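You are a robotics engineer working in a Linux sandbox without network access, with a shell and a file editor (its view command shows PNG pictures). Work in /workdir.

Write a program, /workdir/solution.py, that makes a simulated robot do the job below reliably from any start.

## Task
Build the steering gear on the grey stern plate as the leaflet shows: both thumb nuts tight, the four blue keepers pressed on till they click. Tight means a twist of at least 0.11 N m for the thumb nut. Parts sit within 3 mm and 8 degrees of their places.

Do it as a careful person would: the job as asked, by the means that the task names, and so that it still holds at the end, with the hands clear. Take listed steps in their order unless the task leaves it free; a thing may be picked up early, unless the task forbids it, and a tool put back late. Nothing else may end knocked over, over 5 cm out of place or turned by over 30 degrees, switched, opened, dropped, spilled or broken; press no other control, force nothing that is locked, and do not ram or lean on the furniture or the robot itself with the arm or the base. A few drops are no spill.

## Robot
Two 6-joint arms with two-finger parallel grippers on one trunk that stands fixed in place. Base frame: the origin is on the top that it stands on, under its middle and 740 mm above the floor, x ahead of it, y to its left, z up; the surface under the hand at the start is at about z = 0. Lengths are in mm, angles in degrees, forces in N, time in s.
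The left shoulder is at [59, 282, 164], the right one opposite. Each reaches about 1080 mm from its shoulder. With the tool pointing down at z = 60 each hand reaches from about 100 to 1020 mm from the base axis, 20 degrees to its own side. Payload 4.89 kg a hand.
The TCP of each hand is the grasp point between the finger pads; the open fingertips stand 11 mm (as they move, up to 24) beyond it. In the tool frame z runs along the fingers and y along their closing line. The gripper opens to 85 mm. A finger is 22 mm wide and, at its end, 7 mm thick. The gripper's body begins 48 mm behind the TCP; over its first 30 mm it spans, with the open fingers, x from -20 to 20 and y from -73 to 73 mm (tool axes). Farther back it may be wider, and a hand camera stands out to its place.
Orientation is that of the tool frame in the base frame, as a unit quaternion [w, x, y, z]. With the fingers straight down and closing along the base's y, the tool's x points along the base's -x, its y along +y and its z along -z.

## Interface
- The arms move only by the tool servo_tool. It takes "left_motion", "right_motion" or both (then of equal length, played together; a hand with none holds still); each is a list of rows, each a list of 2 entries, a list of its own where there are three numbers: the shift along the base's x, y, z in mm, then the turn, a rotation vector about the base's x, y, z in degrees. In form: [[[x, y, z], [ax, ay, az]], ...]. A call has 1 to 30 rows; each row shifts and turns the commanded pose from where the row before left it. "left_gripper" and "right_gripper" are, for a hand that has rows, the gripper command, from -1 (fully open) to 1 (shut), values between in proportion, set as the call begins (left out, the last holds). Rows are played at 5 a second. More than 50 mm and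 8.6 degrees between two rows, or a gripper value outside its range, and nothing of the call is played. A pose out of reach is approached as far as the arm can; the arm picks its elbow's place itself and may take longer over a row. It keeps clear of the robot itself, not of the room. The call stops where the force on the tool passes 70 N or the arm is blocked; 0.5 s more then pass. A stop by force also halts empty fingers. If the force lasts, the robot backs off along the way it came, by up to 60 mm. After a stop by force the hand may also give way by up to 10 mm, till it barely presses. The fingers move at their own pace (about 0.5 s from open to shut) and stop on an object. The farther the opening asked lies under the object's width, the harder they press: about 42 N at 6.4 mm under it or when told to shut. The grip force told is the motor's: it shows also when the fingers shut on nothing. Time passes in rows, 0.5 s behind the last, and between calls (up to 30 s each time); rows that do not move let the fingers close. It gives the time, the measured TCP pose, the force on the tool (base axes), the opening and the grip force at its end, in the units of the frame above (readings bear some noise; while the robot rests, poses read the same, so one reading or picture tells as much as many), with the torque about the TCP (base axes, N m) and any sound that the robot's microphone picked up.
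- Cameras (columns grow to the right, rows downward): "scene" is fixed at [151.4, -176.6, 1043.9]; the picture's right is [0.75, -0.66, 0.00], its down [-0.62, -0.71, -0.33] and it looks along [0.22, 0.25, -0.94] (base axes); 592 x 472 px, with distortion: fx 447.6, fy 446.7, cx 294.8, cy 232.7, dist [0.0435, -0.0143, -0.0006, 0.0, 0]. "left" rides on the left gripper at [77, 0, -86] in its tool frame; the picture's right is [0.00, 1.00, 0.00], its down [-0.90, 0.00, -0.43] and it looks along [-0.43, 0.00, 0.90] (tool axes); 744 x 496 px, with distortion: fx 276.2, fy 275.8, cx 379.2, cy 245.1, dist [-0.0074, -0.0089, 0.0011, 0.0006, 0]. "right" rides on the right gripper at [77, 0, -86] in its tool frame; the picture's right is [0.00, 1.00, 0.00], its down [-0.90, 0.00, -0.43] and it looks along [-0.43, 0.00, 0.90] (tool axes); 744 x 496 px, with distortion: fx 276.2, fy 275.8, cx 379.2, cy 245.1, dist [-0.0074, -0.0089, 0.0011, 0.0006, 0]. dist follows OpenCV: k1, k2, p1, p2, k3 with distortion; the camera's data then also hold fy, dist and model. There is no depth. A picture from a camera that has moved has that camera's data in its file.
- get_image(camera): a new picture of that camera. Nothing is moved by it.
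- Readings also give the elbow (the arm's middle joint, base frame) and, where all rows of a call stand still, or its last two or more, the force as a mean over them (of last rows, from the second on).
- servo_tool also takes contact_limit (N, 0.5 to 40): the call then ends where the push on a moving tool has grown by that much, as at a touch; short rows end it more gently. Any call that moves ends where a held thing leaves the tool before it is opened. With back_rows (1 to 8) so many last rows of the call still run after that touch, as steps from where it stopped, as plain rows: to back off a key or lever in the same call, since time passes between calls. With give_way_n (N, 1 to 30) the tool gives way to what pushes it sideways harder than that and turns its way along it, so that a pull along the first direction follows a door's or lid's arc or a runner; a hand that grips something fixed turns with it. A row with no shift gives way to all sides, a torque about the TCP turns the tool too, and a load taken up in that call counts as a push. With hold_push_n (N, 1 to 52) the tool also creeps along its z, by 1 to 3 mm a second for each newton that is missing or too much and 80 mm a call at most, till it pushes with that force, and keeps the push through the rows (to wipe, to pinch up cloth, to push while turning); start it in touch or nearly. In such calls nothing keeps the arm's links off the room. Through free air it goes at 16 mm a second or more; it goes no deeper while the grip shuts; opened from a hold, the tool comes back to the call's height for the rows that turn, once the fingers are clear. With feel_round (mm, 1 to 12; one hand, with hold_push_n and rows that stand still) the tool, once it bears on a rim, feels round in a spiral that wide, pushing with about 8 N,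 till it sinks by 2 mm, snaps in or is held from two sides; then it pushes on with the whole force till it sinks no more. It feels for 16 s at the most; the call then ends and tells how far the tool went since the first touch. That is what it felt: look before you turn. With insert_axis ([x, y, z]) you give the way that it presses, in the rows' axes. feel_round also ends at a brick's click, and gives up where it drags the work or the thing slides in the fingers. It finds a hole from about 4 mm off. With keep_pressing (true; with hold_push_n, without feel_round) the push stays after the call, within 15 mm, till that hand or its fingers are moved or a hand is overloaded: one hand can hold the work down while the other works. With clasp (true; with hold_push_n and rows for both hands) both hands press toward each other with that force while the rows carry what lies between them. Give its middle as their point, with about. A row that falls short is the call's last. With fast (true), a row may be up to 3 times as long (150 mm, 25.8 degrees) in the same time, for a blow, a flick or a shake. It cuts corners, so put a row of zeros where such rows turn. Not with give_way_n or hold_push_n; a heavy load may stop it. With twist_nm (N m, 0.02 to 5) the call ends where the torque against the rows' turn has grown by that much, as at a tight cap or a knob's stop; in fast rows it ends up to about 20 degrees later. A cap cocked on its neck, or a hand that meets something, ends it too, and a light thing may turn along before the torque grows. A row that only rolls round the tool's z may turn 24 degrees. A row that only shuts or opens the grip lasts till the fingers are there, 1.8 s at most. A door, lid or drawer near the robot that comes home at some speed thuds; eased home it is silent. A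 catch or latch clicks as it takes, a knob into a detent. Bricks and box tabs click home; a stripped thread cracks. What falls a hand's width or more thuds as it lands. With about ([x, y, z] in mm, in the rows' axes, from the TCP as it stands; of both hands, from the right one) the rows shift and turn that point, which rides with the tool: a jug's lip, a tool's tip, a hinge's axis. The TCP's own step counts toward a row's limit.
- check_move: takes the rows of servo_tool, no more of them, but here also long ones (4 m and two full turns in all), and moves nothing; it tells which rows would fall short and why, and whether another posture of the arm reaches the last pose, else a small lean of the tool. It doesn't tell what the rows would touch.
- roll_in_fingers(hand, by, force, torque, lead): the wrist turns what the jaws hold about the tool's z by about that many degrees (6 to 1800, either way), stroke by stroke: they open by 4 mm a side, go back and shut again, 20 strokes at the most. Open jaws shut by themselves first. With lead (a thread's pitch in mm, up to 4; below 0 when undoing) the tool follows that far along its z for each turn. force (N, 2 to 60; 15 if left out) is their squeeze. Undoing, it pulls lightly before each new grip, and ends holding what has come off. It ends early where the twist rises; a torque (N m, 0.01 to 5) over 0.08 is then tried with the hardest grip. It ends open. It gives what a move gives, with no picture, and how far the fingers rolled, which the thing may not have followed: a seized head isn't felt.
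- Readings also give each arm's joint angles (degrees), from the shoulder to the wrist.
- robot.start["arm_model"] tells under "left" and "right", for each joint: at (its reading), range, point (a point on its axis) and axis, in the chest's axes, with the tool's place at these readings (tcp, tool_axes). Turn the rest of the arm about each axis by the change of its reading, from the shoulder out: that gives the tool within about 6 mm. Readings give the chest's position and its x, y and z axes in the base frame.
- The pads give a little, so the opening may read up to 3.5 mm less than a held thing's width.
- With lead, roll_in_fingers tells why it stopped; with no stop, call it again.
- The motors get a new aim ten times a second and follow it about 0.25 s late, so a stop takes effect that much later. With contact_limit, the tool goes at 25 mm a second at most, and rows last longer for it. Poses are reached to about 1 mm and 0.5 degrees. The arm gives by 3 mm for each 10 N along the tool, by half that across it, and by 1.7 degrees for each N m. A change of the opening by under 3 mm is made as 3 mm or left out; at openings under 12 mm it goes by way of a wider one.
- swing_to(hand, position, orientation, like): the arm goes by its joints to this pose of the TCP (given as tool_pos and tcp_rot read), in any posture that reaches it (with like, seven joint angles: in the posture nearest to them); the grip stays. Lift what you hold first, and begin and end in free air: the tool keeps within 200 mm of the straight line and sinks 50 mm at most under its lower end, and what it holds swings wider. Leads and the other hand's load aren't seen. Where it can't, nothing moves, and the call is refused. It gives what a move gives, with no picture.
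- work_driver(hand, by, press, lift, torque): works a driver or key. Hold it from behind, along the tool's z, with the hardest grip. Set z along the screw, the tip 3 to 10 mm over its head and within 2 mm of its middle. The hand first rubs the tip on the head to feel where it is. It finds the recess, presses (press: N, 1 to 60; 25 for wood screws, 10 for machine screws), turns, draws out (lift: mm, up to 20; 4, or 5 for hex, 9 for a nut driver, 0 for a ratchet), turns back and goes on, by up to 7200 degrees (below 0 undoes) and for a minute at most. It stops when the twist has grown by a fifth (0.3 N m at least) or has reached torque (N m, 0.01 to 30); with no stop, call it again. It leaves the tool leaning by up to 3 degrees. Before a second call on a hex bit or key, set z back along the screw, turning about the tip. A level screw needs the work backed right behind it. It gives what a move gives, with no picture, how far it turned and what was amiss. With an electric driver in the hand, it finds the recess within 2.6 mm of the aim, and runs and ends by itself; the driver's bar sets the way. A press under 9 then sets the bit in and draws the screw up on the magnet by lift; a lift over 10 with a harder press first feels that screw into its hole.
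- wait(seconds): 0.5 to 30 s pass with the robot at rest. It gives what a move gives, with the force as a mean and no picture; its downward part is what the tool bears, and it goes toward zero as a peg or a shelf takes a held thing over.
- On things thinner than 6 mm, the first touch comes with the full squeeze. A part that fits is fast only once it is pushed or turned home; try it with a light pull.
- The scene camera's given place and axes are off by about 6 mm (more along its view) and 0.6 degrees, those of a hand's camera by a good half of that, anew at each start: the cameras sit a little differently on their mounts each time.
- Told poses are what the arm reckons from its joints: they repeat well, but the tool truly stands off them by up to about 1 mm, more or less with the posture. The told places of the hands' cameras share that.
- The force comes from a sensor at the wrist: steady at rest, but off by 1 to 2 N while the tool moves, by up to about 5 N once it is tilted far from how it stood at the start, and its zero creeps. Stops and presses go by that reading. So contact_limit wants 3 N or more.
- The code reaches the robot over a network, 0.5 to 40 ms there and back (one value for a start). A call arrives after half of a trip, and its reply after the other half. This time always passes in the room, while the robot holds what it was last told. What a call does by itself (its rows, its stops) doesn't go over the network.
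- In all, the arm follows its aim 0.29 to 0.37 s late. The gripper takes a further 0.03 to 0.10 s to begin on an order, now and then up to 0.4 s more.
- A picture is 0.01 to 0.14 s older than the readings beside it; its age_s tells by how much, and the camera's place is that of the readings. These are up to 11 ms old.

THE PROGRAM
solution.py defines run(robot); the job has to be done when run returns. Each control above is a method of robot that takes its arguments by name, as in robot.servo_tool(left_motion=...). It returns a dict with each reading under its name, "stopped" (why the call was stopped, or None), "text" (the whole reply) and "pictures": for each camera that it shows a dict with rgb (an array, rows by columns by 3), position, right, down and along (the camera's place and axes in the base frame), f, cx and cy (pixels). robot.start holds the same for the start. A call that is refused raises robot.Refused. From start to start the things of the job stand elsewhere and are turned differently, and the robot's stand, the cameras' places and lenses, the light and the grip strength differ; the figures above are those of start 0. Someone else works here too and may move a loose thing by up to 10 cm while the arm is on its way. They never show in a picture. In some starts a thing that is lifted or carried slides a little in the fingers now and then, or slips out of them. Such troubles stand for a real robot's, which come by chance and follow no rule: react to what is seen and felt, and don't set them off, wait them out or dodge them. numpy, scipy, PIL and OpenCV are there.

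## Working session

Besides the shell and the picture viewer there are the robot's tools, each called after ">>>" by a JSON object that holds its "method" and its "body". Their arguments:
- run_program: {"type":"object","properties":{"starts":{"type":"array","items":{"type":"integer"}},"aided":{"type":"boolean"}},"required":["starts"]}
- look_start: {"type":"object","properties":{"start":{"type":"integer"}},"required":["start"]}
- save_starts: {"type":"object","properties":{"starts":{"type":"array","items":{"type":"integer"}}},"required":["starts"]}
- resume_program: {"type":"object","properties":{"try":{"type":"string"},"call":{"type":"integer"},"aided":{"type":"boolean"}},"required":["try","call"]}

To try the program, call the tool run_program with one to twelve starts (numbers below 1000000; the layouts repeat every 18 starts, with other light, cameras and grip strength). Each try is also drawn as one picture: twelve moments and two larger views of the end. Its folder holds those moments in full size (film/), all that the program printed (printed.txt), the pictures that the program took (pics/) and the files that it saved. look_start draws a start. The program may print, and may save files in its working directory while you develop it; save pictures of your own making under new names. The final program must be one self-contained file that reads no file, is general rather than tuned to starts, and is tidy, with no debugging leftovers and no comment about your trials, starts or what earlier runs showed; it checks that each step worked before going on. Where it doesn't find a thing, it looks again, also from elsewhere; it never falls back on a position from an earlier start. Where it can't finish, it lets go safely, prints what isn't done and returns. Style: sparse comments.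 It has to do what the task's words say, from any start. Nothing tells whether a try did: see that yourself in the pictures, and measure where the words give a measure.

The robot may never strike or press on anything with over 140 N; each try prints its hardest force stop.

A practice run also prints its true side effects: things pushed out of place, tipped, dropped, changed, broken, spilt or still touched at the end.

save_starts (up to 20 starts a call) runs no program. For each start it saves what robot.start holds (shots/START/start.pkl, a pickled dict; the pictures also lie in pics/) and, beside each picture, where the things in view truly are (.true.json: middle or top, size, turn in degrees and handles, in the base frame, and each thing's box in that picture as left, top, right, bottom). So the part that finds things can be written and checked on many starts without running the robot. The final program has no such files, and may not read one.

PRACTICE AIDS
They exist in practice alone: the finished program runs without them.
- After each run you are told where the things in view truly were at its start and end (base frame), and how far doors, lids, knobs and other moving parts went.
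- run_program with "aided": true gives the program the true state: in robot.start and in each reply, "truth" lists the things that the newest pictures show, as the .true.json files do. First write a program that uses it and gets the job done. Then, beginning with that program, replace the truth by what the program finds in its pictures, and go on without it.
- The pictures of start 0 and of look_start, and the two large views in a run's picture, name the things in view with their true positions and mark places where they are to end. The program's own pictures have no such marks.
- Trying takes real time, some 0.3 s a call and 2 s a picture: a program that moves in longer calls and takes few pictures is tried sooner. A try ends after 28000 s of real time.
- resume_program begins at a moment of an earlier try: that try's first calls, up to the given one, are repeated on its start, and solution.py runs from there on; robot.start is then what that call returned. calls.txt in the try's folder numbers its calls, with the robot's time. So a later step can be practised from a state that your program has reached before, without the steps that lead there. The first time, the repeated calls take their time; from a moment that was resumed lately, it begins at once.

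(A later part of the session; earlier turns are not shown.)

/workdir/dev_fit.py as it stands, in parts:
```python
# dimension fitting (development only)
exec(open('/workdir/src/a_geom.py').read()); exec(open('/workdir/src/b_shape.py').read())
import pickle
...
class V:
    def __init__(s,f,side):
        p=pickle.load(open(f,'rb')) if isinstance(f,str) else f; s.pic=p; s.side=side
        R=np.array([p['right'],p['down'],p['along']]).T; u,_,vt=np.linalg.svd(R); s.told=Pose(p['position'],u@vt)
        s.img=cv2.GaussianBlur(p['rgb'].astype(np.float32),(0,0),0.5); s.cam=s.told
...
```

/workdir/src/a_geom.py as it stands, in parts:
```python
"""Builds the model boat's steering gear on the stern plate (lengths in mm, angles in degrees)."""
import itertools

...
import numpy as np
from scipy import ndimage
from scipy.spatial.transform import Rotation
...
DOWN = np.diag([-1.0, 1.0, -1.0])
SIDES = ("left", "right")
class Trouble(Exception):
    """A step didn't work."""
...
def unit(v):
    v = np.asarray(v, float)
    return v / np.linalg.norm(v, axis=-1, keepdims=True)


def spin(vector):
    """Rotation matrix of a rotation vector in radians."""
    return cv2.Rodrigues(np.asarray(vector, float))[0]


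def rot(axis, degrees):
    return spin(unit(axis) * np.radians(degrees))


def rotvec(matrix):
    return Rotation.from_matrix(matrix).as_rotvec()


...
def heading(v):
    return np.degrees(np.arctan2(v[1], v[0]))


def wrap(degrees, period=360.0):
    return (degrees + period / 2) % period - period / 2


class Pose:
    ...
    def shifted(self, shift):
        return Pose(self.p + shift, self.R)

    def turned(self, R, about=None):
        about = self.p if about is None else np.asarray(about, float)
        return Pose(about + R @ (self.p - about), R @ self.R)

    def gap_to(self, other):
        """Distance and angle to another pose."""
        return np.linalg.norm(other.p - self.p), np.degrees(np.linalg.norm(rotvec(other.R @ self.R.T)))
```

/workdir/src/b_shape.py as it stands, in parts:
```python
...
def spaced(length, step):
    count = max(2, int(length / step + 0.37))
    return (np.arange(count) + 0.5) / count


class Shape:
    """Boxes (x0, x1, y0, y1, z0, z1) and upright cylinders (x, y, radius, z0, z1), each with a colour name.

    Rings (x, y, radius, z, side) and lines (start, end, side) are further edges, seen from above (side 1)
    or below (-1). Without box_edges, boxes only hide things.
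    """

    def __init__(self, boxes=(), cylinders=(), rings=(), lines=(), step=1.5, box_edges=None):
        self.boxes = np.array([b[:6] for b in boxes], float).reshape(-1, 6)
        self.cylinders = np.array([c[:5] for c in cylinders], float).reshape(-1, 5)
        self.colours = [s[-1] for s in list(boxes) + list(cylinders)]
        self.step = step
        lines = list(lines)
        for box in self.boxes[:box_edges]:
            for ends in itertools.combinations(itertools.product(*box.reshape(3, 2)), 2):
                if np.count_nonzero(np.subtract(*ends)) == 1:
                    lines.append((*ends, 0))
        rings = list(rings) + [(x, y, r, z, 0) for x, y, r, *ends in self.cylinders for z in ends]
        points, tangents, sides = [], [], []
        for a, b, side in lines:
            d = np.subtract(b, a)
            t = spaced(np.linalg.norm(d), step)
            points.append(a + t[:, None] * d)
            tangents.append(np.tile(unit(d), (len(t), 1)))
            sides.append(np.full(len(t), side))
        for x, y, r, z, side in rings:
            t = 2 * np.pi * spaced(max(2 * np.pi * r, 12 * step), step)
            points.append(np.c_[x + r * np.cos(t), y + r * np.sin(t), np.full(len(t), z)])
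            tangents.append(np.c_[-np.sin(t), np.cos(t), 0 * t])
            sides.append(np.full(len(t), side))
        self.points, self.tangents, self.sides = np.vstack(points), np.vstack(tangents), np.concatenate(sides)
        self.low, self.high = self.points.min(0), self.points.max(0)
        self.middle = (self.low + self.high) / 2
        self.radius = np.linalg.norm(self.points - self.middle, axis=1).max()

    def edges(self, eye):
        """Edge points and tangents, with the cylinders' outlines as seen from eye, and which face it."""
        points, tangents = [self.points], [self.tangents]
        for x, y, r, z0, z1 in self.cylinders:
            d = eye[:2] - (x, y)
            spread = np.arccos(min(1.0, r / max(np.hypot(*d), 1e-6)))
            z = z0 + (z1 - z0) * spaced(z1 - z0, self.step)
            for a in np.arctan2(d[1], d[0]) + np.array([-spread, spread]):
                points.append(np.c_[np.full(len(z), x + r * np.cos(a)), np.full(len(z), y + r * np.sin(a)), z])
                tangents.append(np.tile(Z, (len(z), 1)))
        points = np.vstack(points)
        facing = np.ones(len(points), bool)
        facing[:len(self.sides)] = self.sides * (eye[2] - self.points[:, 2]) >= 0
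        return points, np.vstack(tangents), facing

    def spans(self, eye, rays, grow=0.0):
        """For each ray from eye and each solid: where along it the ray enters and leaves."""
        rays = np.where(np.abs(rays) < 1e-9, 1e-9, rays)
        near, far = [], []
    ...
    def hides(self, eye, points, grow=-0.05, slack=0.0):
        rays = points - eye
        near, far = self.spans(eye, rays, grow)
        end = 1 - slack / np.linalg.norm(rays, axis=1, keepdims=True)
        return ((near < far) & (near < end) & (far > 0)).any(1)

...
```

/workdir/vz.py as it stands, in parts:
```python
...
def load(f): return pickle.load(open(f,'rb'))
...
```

View /workdir/v/a.png

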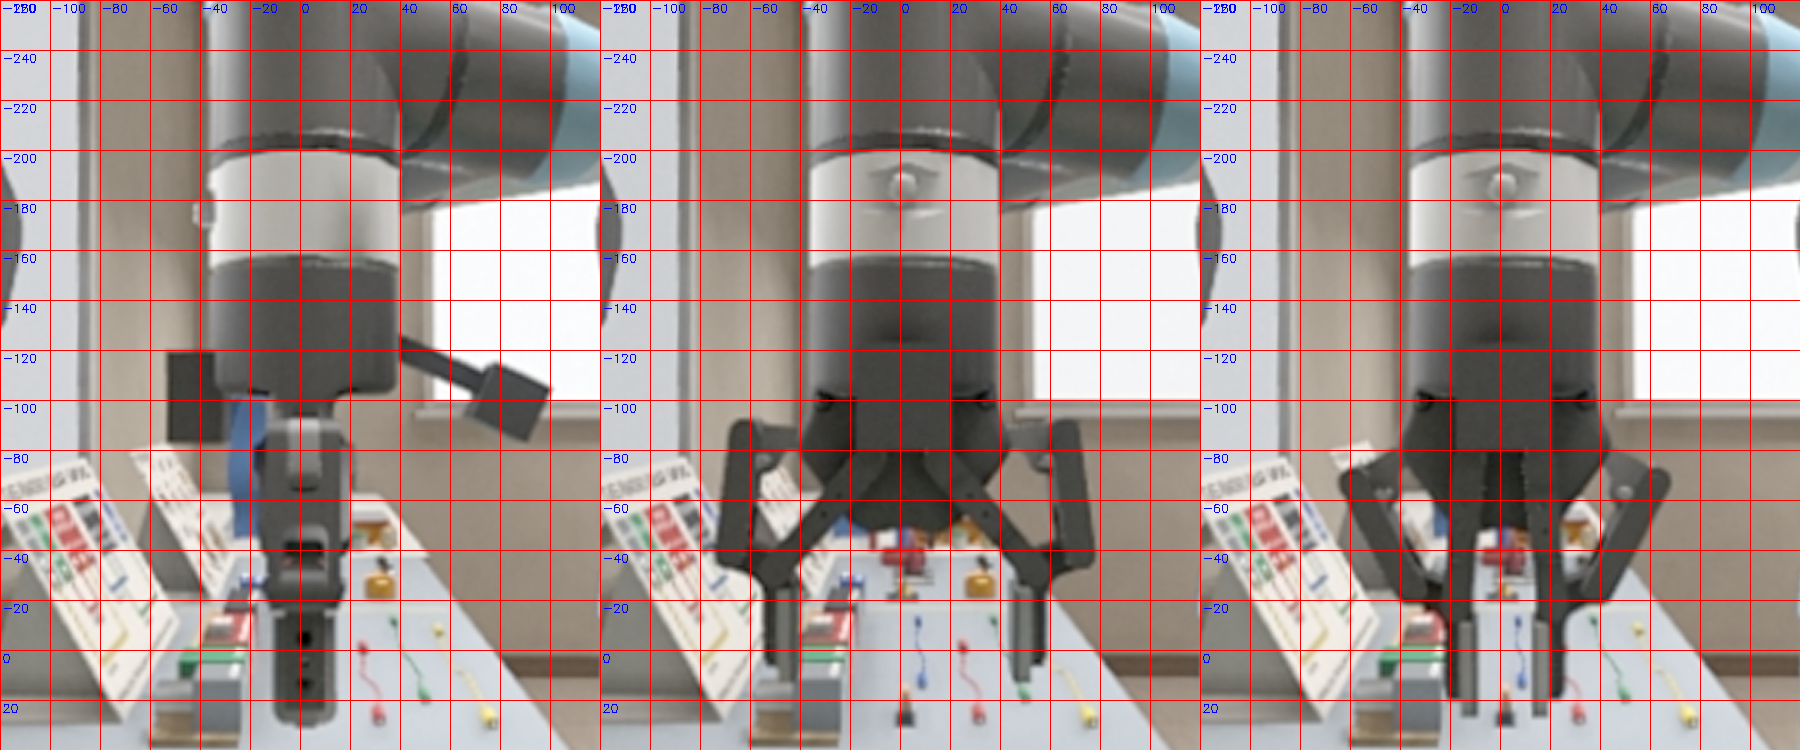

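```bash
cd /workdir
python3 - <<'E'
s=open('src/b_shape.py').read()
a=s.index('class Shape:'); b=s.index('    def edges(self, eye):')
s=s[:a]+'''class Shape:
    """Boxes (x0, x1, y0, y1, z0, z1, colour) and upright cylinders (x, y, radius, z0, z1, colour).

    Rings (x, y, radius, z, side) and lines (start, end, side) are further edges, such as the rims of
    holes, seen from above (side 1) or from below (-1).
    """

    def __init__(self, boxes=(), cylinders=(), rings=(), lines=(), step=1.5):
        self.boxes = np.array([b[:6] for b in boxes], float).reshape(-1, 6)
        self.cylinders = np.array([c[:5] for c in cylinders], float).reshape(-1, 5)
        self.colours = [s[6:] for s in boxes] + [s[5:] for s in cylinders]
        self.step = step
        lines = list(lines)
        for box in self.boxes:
            for ends in itertools.combinations(itertools.product(*box.reshape(3, 2)), 2):
                if np.count_nonzero(np.subtract(*ends)) == 1:
                    lines.append((*ends, 0))
        rings = list(rings) + [(x, y, r, z, 0) for x, y, r, *ends in self.cylinders for z in ends]
        points, tangents, sides = [], [], []
        for a, b, side in lines:
            d = np.subtract(b, a)
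            t = spaced(np.linalg.norm(d), step)
            points.append(a + t[:, None] * d)
            tangents.append(np.tile(unit(d), (len(t), 1)))
            sides.append(np.full(len(t), side))
        for x, y, r, z, side in rings:
            t = 2 * np.pi * spaced(max(2 * np.pi * r, 12 * min(step, 4)), step)
            points.append(np.c_[x + r * np.cos(t), y + r * np.sin(t), np.full(len(t), z)])
            tangents.append(np.c_[-np.sin(t), np.cos(t), 0 * t])
            sides.append(np.full(len(t), side))
        points, tangents, sides = np.vstack(points), np.vstack(tangents), np.concatenate(sides)
        keep = (sides != 0) | self.creased(points, tangents)
        self.points, self.tangents, self.sides = points[keep], tangents[keep], sides[keep]
        self.low, self.high = self.points.min(0), self.points.max(0)
        self.middle = (self.low + self.high) / 2
        self.radius = np.linalg.norm(self.points - self.middle, axis=1).max()

    def creased(self, points, tangents):
        """Which points lie on a true edge rather than on a flat face or inside."""
        first = np.where(np.abs(tangents[:, 2:]) > 0.5, X, Z)
        second = np.cross(tangents, first)
        inside = sum(self.distance(points + 0.2 * (np.cos(a) * first + np.sin(a) * second)) < 0
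                     for a in np.radians(np.arange(22.5, 360, 45)))
        return (inside != 4) & (inside < 8)

'''+s[b:]
s+='''
class Body:
    """A shape at a pose."""

    def __init__(self, shape, pose, name=""):
        self.shape, self.pose, self.name = shape, pose, name

    @property
    def middle(self):
        return self.pose(self.shape.middle)

    @property
    def points(self):
        return self.pose(self.shape.points)

    def distance(self, points, limit=np.inf):
        """Signed distances of points; those farther off than limit only get a lower bound."""
        local = self.pose.local(points)
        result = np.maximum(self.shape.low - local, local - self.shape.high).max(1)
        near = result < limit
        if near.any():
            result[near] = self.shape.distance(local[near])
        return result

    def clearance(self, other, limit=15.0):
        apart = np.linalg.norm(self.middle - other.middle) - self.shape.radius - other.shape.radius
        if apart > limit:
            return limit
        return min(limit, self.distance(other.points, limit).min(), other.distance(self.points, limit).min())

'''
open('src/b_shape.py','w').write(s)
E
cat > src/c_parts.py <<'E'

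# ---------------------------------------------------------------- the kit
# The plate's frame lies on the mat between the rudder tubes, with x towards the rounded end.

TUBES = ((0, 50), (0, -50))
STUDS = ((-100, -1), (-100, 81))
TUBE_TOP, STUD_TOP, ARM_LEVEL, ARM_THICK, PIN_TOP, LINK_THICK = 54.0, 64.0, 64.0, 4.5, 19.0, 4.5


def square(half, z, side):
    corners = [(-half, -half, z), (half, -half, z), (half, half, z), (-half, half, z)]
    return [(corners[i - 1], corners[i], side) for i in range(4)]


def tiller_shape(colour, length, pins):
    return Shape([(-length, 0, -5.8, 5.8, 0, ARM_THICK, colour)],
                 [(0, 0, 8, 0, 17.8, colour), (0, 0, 2.9, -32.7, 0, "steel")]
                 + [(-x, 0, 2.2, ARM_THICK, 18.6, "steel") for x in pins], step=1.2)


def link_shape(colour, half):
    return Shape([(-half, half, -4.5, 4.5, 0, 4.3, colour)], [(x, 0, 7, 0, 4.3, colour) for x in (-half, half)],
                 [(x, 0, 2.8, z, side) for x in (-half, half) for z, side in ((4.3, 1), (0, -1))], step=1.2)


PLATE = Shape(
    [(-129.8, -20, -99.7, 99.7, 0, 12), (-20, 34.6, -45, 45, 0, 12),
     (-118.5, -115.4, 6.5, 73.5, 12, 27.2), (-84.6, -81.5, 6.5, 73.5, 12, 27.2),
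     (-118.5, -81.5, 6.5, 9.6, 12, 27.2), (-118.5, -81.5, 70.4, 73.5, 12, 27.2)],
    [(-20, y, 54.6, 0, 12) for y in (-45, 45)] + [(*at, 10.85, 12, 53.7) for at in TUBES]
    + [(*at, 5.95, 12, 48) for at in STUDS] + [(*at, 2, 48, 63.5) for at in STUDS],
    [(*at, 6.15, 53, 1) for at in TUBES]
    + [(*at, 2.9, 12.8, 1) for at in ((25, 0), (-45, 90), (-45, -90), (-120, -90))], step=2.5)

SHAPES = {
    "servo": Shape([(-14.6, 14.6, -29.9, 29.9, 0, 46.3, "dark"), (-11, 11, -48, 48, 36, 39.1, "dark"),
                    (-3, 3, -17, -11, 52, 63.5, "brass")], [(0, -14, 10, 46.3, 51.7, "dark")],
                   [(0, y, 3, z, side) for y in (-41, 41) for z, side in ((39.1, 1), (36, -1))]),
    "nut": Shape([], [(0, 0, 5.8, 0, 9.5, "steel"), (0, 0, 11, 9.5, 22, "steel")],
                 [(0, 0, 2.2, 22, 1), (0, 0, 2.2, 0, -1)], step=1),
    "bush": Shape([], [(0, 0, 5.9, 0.3, 18.4, "brass"), (0, 0, 9.5, 18.4, 27.7, "brass")],
                  [(0, 0, 3.2, 27.2, 1), (0, 0, 3.2, 0.3, -1)], step=1),
    "red tiller": tiller_shape("red", 47, (40,)),
    "green tiller": tiller_shape("green", 77, (40, 70)),
    "horn": Shape([(-8.05, 8.05, -8.05, 8.05, 0, 14, "white"), (8, 37, -6, 6, 0, ARM_THICK, "white")],
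                  [(30, 0, 2.35, ARM_THICK, 19, "steel")], lines=square(3.15, 14, 1) + square(3.15, 0, -1), step=1),
    "tie bar": link_shape("yellow", 50),
    "drag link": link_shape("orange", 38),
    "keeper": Shape([], [(0, 0, 6.85, 0.2, 12.7, "blue")], [(0, 0, 2.8, 0.2, -1)], step=1),
}


# ---------------------------------------------------------------- the gripper

def tip_reach(gap):
    """How far the fingertips stand beyond the TCP at an opening."""
    return np.sqrt(57.15 ** 2 - (gap / 2 - 5) ** 2) - 32.9


@functools.lru_cache(maxsize=None)
def gripper_shapes(gap):
    """The fingers, and the rest of the hand with its camera."""
    def both(half_width, inner, outer, z0, z1):
        return [(-half_width, half_width, inner, outer, z0, z1), (-half_width, half_width, -outer, -inner, z0, z1)]

    h, tip = gap / 2, tip_reach(gap)
    fingers = Shape(both(11, h, h + 7.5, tip - 38, tip) + both(8, h + 7.5, h + 13.5, tip - 38, tip - 6), step=2)
    links = []
    for share in (0.25, 0.5, 0.75, 1.0):
        z0, z1 = tip - 37 - (tip + 55) * share, tip - 37 - (tip + 55) * (share - 0.25)
        inner = max(0.0, h * (1.25 - 1.6 * share))
        links += both(14 if share < 0.3 else 20, inner, max(h + 33, min(66, h + 33 + 55 * share)), z0, z1)
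    hand = Shape(links + [(-20, 20, -40, 40, -104, -48), (38, 100, -14, 14, -126, -100), (66, 96, -14, 14, -100, -84),
                          (-55, -34, -19, 19, -121, -82)], [(0, 0, 38, -200, -103)], step=7)
    return fingers, hand


def gripper_at(pose, gap):
    return [Body(shape, pose, "gripper") for shape in gripper_shapes(round(gap * 2) / 2)]

E
sed -i 's/^import itertools/import functools\nimport itertools/' src/a_geom.py
cat > src/d_vision.py <<'E'

# ---------------------------------------------------------------- pictures and edge fitting

def nudge(step):
    return Pose(step[:3], spin(step[3:]))


def spreads(*values):
    """Information matrix for spreads of three shifts (mm) and three turns (degrees)."""
    values = np.array(values, float)
    values[3:] = np.radians(values[3:])
    return np.diag(values ** -2)


def spreads_in(frame, *values):
    axes = np.kron(np.eye(2), frame)
    return axes @ spreads(*values) @ axes.T


ARM_SCATTER = spreads(0.4, 0.4, 0.4, 0.1, 0.1, 0.1)
MOUNT_SCATTER = spreads(3, 3, 5, 0.4, 0.4, 0.4)


class Mount:
    """How a hand's camera truly sits, and how far its arm's reckoning is off."""

    def __init__(self):
        self.error = np.zeros(6)
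        self.bias = np.zeros(3)


class View:
    """A picture with its camera; blockers are the robot's own parts that show in it."""

    def __init__(self, picture, mount, blockers=()):
        u, _, vt = np.linalg.svd(np.array([picture["right"], picture["down"], picture["along"]], float).T)
        self.told = Pose(picture["position"], u @ vt)
        self.mount, self.own, self.blockers = mount, np.zeros(6), list(blockers)
        self.focus = np.array([picture["f"], picture.get("fy", picture["f"])], float)
        self.centre = np.array([picture["cx"], picture["cy"]], float)
        self.dist = np.array(picture.get("dist", np.zeros(5)), float)
        self.rgb = np.asarray(picture["rgb"], np.uint8)
        self.size = np.array(self.rgb.shape[1::-1])
        smooth = self.smooth()
        self.noise = max(0.8, float(np.median(np.linalg.norm(smooth[::3, 1:] - smooth[::3, :-1], axis=2))))

    def smooth(self):
        return cv2.GaussianBlur(self.rgb.astype(np.float32), (0, 0), 0.6)

    @property
    def pose(self):
        return (self.told @ nudge(self.mount.error + self.own)).shifted(self.mount.bias)

    def pixels(self, local):
        depth = np.maximum(local[..., 2], 1.0)
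        x, y = local[..., 0] / depth, local[..., 1] / depth
        k1, k2, p1, p2, k3 = self.dist
        r = np.minimum(x * x + y * y, 3.0)
        grow = 1 + r * (k1 + r * (k2 + r * k3))
        bent = np.stack([x * grow + 2 * p1 * x * y + p2 * (r + 2 * x * x),
                         y * grow + p1 * (r + 2 * y * y) + 2 * p2 * x * y], -1)
        return bent * self.focus + self.centre

    def project(self, points):
        return self.pixels(self.pose.local(points))

    def rays(self, pixels):
        matrix = np.array([[self.focus[0], 0, self.centre[0]], [0, self.focus[1], self.centre[1]], [0, 0, 1]])
        flat = cv2.undistortPoints(np.asarray(pixels, float).reshape(-1, 1, 2), matrix, self.dist)[:, 0]
        return unit(np.c_[flat, np.ones(len(flat))] @ self.pose.R.T)

    def on_level(self, pixels, z):
        rays, eye = self.rays(pixels), self.pose.p
        return eye + rays * ((z - eye[2]) / np.minimum(rays[:, 2:], -1e-3))

    def scale(self, point):
        """Pixels to the millimetre at a point."""
        return self.focus[0] / max(self.pose.local(point)[2], 1.0)

    def shows(self, points, others=(), border=4):
        """Which points lie in the picture, unhidden by the robot and by the other bodies."""
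        points = np.reshape(points, (-1, 3))
        pose = self.pose
        local = pose.local(points)
        uv = self.pixels(local)
        seen = (local[:, 2] > 20) & (uv > border).all(1) & (uv < self.size - 1 - border).all(1)
        for body in itertools.chain(self.blockers, others):
            if seen.any():
                grow, slack = (0.6, 0.3) if body.name == "gripper" else (-0.1, 0.6)
                seen[seen] = ~body.shape.hides(body.pose.local(pose.p), body.pose.local(points[seen]), grow, slack)
        return seen

    def outline(self, body, others=()):
        """A body's visible edge points, their pixels and their normals in the picture."""
        eye = body.pose.local(self.pose.p)
        points, tangents, seen = body.shape.edges(eye)
        seen[seen] = ~body.shape.hides(eye, points[seen])
        points, tangents = body.pose(points[seen]), tangents[seen] @ body.pose.R.T
        seen = self.shows(points, others) & (np.abs((unit(points - self.pose.p) * tangents).sum(1)) < 0.97)
        points, tangents = points[seen], tangents[seen]
        uv = self.project(points)
        along = self.project(points + 0.05 * tangents) - uv
        return points, uv, unit(along[:, ::-1] * (1, -1))

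    def edges_near(self, image, uv, normals, reach):
        """Offsets and strengths (0 to 1) of the edges that cross each point's normal."""
        steps = np.arange(-reach - 1, reach + 1.01, 0.5)
        profile = 0
        for side in (-1, 0, 1):
            at = (uv + side * normals[:, ::-1] * (1, -1))[:, None] + steps[:, None] * normals[:, None]
            at = at.astype(np.float32)
            profile = profile + cv2.remap(image, at[..., 0], at[..., 1], cv2.INTER_CUBIC,
                                          borderMode=cv2.BORDER_REPLICATE) / 3
        slope = np.linalg.norm(profile[:, 2:] - profile[:, :-2], axis=2)
        before, peak, after = slope[:, :-2], slope[:, 1:-1], slope[:, 2:]
        offsets = steps[2:-2] + 0.25 * (before - after) / np.minimum(before - 2 * peak + after, -1e-6)
        strength = np.maximum(peak / self.noise - 1.5, 0)
        is_peak = (peak >= before) & (peak > after)
        return np.where(is_peak, offsets, 0), np.where(is_peak, strength / (strength + 4), 0)


def fit(views, loose, fixed=(), others=(), reach=6.0, mounts=False, cameras=True):
    """Moves bodies, and the cameras a little, till the bodies' edges lie on edges in the pictures.

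    loose pairs each body that may move with the information matrix of its present pose. Fixed bodies
    steady the cameras; others only hide things. With mounts, the cameras' mounts are found too.
    """
    bodies = [body for body, _ in loose] + list(fixed)
    starts = [(body.middle, body.pose.R) for body, _ in loose]
    shared = list({id(view.mount): view.mount for view in views}.values()) if mounts else []
    first_view = len(loose) + len(shared)
    prior = linalg.block_diag(*[info for _, info in loose], *[MOUNT_SCATTER] * len(shared),
                              *[ARM_SCATTER * (1 if cameras else 1e4)] * len(views))
    images = [view.smooth() for view in views]
    for span in np.geomspace(reach, 2.0, max(2, round(1.5 + 1.6 * np.log(reach / 2)))):
        slopes, offsets, strengths = [], [], []
        for (i, view), (j, body) in itertools.product(enumerate(views), enumerate(bodies)):
            points, uv, normals = view.outline(body, [b for b in itertools.chain(bodies, others) if b is not body])
            if len(points) < 3:
                continue
            pose = view.pose
            local = pose.local(points)
            pull = np.c_[normals, -(normals * local[:, :2]).sum(1) / local[:, 2]] * view.focus[0] / local[:, 2:]
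            slope = np.zeros((len(points), len(prior) // 6, 6))
            slope[:, first_view + i] = -np.c_[pull, np.cross(local, pull)]
            if mounts:
                slope[:, len(loose) + shared.index(view.mount)] = slope[:, first_view + i]
            if j < len(loose):
                pull = pull @ pose.R.T
                slope[:, j] = np.c_[pull, np.cross(points - body.middle, pull)]
            found = view.edges_near(images[i], uv, normals, span)
            slopes.append(slope.reshape(len(points), -1))
            offsets.append(found[0])
            strengths.append(found[1])
        if not slopes:
            return
        slope, offsets, strengths = np.vstack(slopes), np.vstack(offsets), np.vstack(strengths) ** 2
        moved = np.concatenate([np.r_[body.middle - p, rotvec(body.pose.R @ R.T)]
                                for (body, _), (p, R) in zip(loose, starts)]
                               + [mount.error for mount in shared] + [view.own * cameras for view in views])
        step = np.zeros(len(prior))
        for width in np.geomspace(span / 2, max(span / 4.5, 0.55), 5):
            near = strengths * np.exp(-0.5 * ((offsets - (slope @ step)[:, None]) / width) ** 2)
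            total = near.sum(1) + 1e-9
            weight = total / (total + 0.15) / (0.6 + 0.5 * width ** 2)
            aim = (near * offsets).sum(1) / total
            step = np.linalg.solve(slope.T @ (slope * weight[:, None]) + prior, slope.T @ (weight * aim) - prior @ moved)
        step = step.reshape(-1, 6)
        for (body, _), move in zip(loose, step):
            body.pose = body.pose.turned(spin(move[3:]), body.middle).shifted(move[:3])
        for mount, move in zip(shared, step[len(loose):]):
            mount.error += move
        for view, move in zip(views, step[first_view:]):
            view.own += move * cameras


def agreement(views, body, others=(), slack=0.8):
    """How well a body's edges show in the pictures (0 to 1), and how many edge points were in view."""
    scores = [np.zeros(0)]
    for view in views:
        _, uv, normals = view.outline(body, [b for b in others if b is not body])
        if len(uv):
            offsets, strengths = view.edges_near(view.smooth(), uv, normals, 2.5)
            scores.append((np.minimum(1, 2 * strengths) * np.exp(-0.5 * (offsets / slack) ** 2)).max(1))
    scores = np.concatenate(scores)
    return (scores.mean() if len(scores) else 0.0), len(scores)

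E
sed -i 's/^from scipy import ndimage/from scipy import linalg, ndimage/' src/a_geom.py
cat > src/e_arm.py <<'E'

# ---------------------------------------------------------------- arms

UPPER_ARM, FOREARM, WRIST_OFFSET, WRIST_LINK, TOOL_LENGTH = 425.0, 392.2, 133.3, 99.7, 242.0
CAMERA = Pose((77, 0, -86), np.array([[0, 1, 0], [-0.903, 0, -0.43], [-0.43, 0, 0.903]]).T)
STILL = [[0, 0, 0], [0, 0, 0]]


def upright(yaw):
    return rot(Z, yaw) @ DOWN


class Arm:
    """One arm: its kinematics, its commanded and measured pose, and its plain moves."""

    def __init__(self, robot, side):
        self.robot, self.side = robot, side
        model = robot.start["arm_model"][side]
        self.base = np.add(model["point"][0], robot.start["chest position"])
        self.limits = np.delete(np.array(model["range"], float), 2, 0) + (4, -4)
        self.limits[4] = (18, 162)
        self.mirror = np.diag([1.0, 1.0 if side == "left" else -1.0, 1.0])
        self.mount = Mount()
        self.held = None
        self.read(robot.start)
        self.aim = self.at
        self.opening = self.gap

    def read(self, reply):
        side = self.side
        w, x, y, z = reply[side + "_tcp_rot"]
        self.at = Pose(reply[side + "_tool_pos"] + self.mount.bias, Rotation.from_quat([x, y, z, w]).as_matrix())
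        self.force = np.array(reply[side + "_force"], float)
        self.torque = np.array(reply[side + "_torque"], float)
        self.gap = float(reply[side + "_finger_gap"])
        self.squeeze = float(reply[side + "_grip_force"])
        self.text = reply["text"]
        return reply

    def joints(self, pose):
        """Joint angles for a tool pose with the elbow up, or None."""
        R = self.mirror @ pose.R @ self.mirror
        wrist = self.mirror @ (pose.p - self.base) - TOOL_LENGTH * R[:, 2]
        out = np.hypot(*wrist[:2])
        if out < WRIST_OFFSET + 30:
            return None
        q1 = -heading(wrist) - np.degrees(np.arcsin(WRIST_OFFSET / out))
        back = rot(Z, q1)
        wrist, R = back @ wrist, back @ R
        q5 = 90 + np.degrees(np.arcsin(np.clip(R[1, 2], -1, 1)))
        pitch = np.arctan2(-R[0, 2], -R[2, 2])
        x, z = wrist[0] - WRIST_LINK * np.cos(pitch), wrist[2] + WRIST_LINK * np.sin(pitch)
        bend = (x * x + z * z - UPPER_ARM ** 2 - FOREARM ** 2) / (2 * UPPER_ARM * FOREARM)
        if abs(bend) > 0.97:
            return None
        q3 = np.arccos(bend)
        q2 = np.arctan2(x, z) - np.arctan2(FOREARM * np.sin(q3), UPPER_ARM + FOREARM * bend)
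        q6 = heading((rot(X, 90 - q5) @ spin(-Y * pitch) @ R @ DOWN)[:, 0])
        q = np.array([wrap(q1), *np.degrees([q2, q3, q2 + q3 - pitch]), q5, q6])
        return q if ((q > self.limits[:, 0]) & (q < self.limits[:, 1])).all() else None

    def forward(self, q):
        """The tool pose at joint angles, and balls (x, y, z, radius) that cover the arm's links."""
        a, b, pitch = np.radians([q[1], q[1] + q[2], q[1] + q[2] - q[3]])
        elbow = UPPER_ARM * np.array([np.sin(a), 0, np.cos(a)])
        first = elbow + FOREARM * np.array([np.sin(b), 0, np.cos(b)])
        second = first - Y * WRIST_OFFSET
        link = np.array([np.cos(pitch), 0, -np.sin(pitch)])
        third = second + WRIST_LINK * link
        R = spin(Y * pitch) @ rot(X, q[4] - 90) @ rot(Z, q[5]) @ DOWN
        tool = R[:, 2]
        rods = ((-Z * 120, Z * 20, 64, 3), (-Y * 60, -Y * 150, 62, 2), (-Y * 138, elbow - Y * 138, 50, 8),
                (elbow - Y * 150, elbow, 62, 3), (elbow, first, 44, 8), (first + Y * 25, second, 44, 4),
                (second - 25 * link, third, 44, 3), (third - 25 * tool, third + 130 * tool, 42, 5))
        turn = self.mirror @ rot(Z, -q[0])
        balls = np.vstack([np.c_[np.linspace(start, end, count) @ turn.T + self.base, np.full(count, radius)]
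                           for start, end, radius, count in rods])
        return Pose(turn @ (third + TOOL_LENGTH * tool) + self.base, turn @ R @ self.mirror), balls

    def rows(self, poses, step=48.0, turn=8.3, start=None):
        rows, last = [], start or self.aim
        for pose in poses:
            shift, swing = pose.p - last.p, np.degrees(rotvec(pose.R @ last.R.T))
            count = int(max(1, np.ceil(np.linalg.norm(shift) / step), np.ceil(np.linalg.norm(swing) / turn)))
            rows += [[(shift / count).tolist(), (swing / count).tolist()]] * count
            last = pose
        return rows

    def allowed(self, poses):
        """Whether the robot itself would let the tool pass through these poses."""
        poses = [poses[i] for i in np.unique(np.linspace(0, len(poses) - 1, 26).round().astype(int))]
        try:
            reply = self.robot.check_move(**{self.side + "_motion": self.rows(poses, 2000, 170)})
        except self.robot.Refused:
            return False
        return "fall short" not in reply["text"]

    def play(self, rows, gap=None, **options):
        """Plays rows, keeping track of the commanded pose; tells why they were stopped, if they were."""
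        if gap is not None:
            self.opening = gap
            options[self.side + "_gripper"] = float(np.clip(1 - gap / 42.6, -1, 1))
        for i in range(0, len(rows), 30):
            part = rows[i:i + 30]
            stopped = self.read(self.robot.servo_tool(**{self.side + "_motion": part}, **options))["stopped"]
            if stopped:
                line = np.sum([row[0] for row in part], axis=0)
                rest = self.at.p - self.aim.p
                if "row's line" in stopped and line.any() and np.linalg.norm(np.cross(rest, unit(line))) < 2:
                    turning = np.any([row[1] for row in part]) and self.aim.gap_to(self.at)[1] > 0.5
                    self.aim = Pose(self.aim.p + unit(line) * (rest @ unit(line)), self.at.R if turning else self.aim.R)
                else:
                    self.aim = self.at
                return stopped
            for shift, swing in part:
                self.aim = self.aim.turned(spin(np.radians(swing))).shifted(shift)
        return None

    def move(self, *poses, step=48.0, turn=8.3, gap=None, **options):
        return self.play(self.rows(poses, step, turn), gap, **options)

    def glide(self, *poses, **options):
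        """A move through free air that has to arrive."""
        stopped = self.move(*poses, **options)
        off, askew = self.aim.gap_to(self.at)
        if not stopped and (off > 1.5 or askew > 1):
            self.rest()
            off, askew = self.aim.gap_to(self.at)
        if stopped or off > 3 or askew > 2:
            self.aim = self.at
            raise Trouble(f"the {self.side} arm didn't arrive: {stopped}")
        blend = spin(0.25 * rotvec(self.at.R @ self.aim.R.T))
        self.aim = self.aim.turned(blend).shifted(0.25 * (self.at.p - self.aim.p))

    def rest(self, seconds=0.5):
        self.read(self.robot.wait(seconds=seconds))

    def grip(self, gap):
        self.play([STILL], gap)

    def bodies(self):
        return gripper_at(self.at, self.gap)

    def look(self, blockers=()):
        reply = self.read(self.robot.get_image(camera=self.side))
        return View(reply["pictures"][self.side], self.mount, self.bodies() + list(blockers))

E
cat > build.py <<'E'
import glob,sys
s=''.join(open(f).read() for f in sorted(glob.glob('/workdir/src/*.py')))
open('/workdir/core.py','w').write(s)
for f in sys.argv[1:]: s+='\n\n'+open(f).read()
open('/workdir/solution.py','w').write(s.rstrip()+'\n')
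E
python3 build.py; python3 - <<'E'
from core import *
import pickle,time
class R: start=pickle.load(open('shots/5/start.pkl','rb'))
for s in SIDES:
    A=Arm(R,s); q=A.joints(A.at); print(q.round(1),R.start[s+'_joint angles'], A.forward(q)[0].gap_to(A.at))
    P=Pose([300,50,60],rot([1,2,0],35)@upright(40)); q=A.joints(P); print(q.round(1),A.forward(q)[0].gap_to(P))
A=Arm(R,'left'); print(A.joints(Pose([692.4,180.7,260.8],Rotation.from_quat([0,.921,0,.39]).as_matrix())).round(1),'12.5, 14.1, 109.7, 168.9, 99.0, 8.8')
for k,s in list(SHAPES.items())+[('plate',PLATE)]+[('g',g) for g in gripper_shapes(30)]: print(k,len(s.points),end='; ')
E
```

```text
[24.7  2.4 86.5 88.9 90.  24.7] [24.7, 2.4, 0.0, 86.5, 88.8, 90.0, 24.7] (np.float64(1.0247593068766006e-13), np.float64(1.1275853150660339e-16))
[ 36.2  22.  106.3  93.7  84.5  74.5] (np.float64(2.21980646867526e-13), np.float64(2.049571554516959e-14))
[-22.1   9.4  90.1  99.6  90.1 -22.2] [-22.2, 9.3, 0.0, 90.2, 99.5, 90.1, -22.3] (np.float64(1.2710574864626038e-13), np.float64(1.0174337569933093e-14))
[ 34.2  20.9 112.6 114.7  60.  -11. ] (np.float64(8.038873388460929e-14), np.float64(1.2649875341092936e-14))
[ 12.6  14.1 109.7 168.9  99.    8.9] 12.5, 14.1, 109.7, 168.9, 99.0, 8.8
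servo 720; nut 238; bush 234; red tiller 296; green tiller 420; horn 418; tie bar 478; drag link 398; keeper 103; plate 1270; g 458; g 451; 
```

```bash
cd /workdir && ls && wc -l src/*.py && cat build.py
```

```text
build.py
core.py
dev_fit.py
lib0.py
m1.py
m2.py
m3.py
m4.py
mont.py
pics
plate_fit.pkl
runs
shots
solution.py
src
start0
v
vz.py
   86 src/a_geom.py
  139 src/b_shape.py
   80 src/c_parts.py
  187 src/d_vision.py
  147 src/e_arm.py
  639 total
import glob,sys
s=''.join(open(f).read() for f in sorted(glob.glob('/workdir/src/*.py')))
open('/workdir/core.py','w').write(s)
for f in sys.argv[1:]: s+='\n\n'+open(f).read()
open('/workdir/solution.py','w').write(s.rstrip()+'\n')
```

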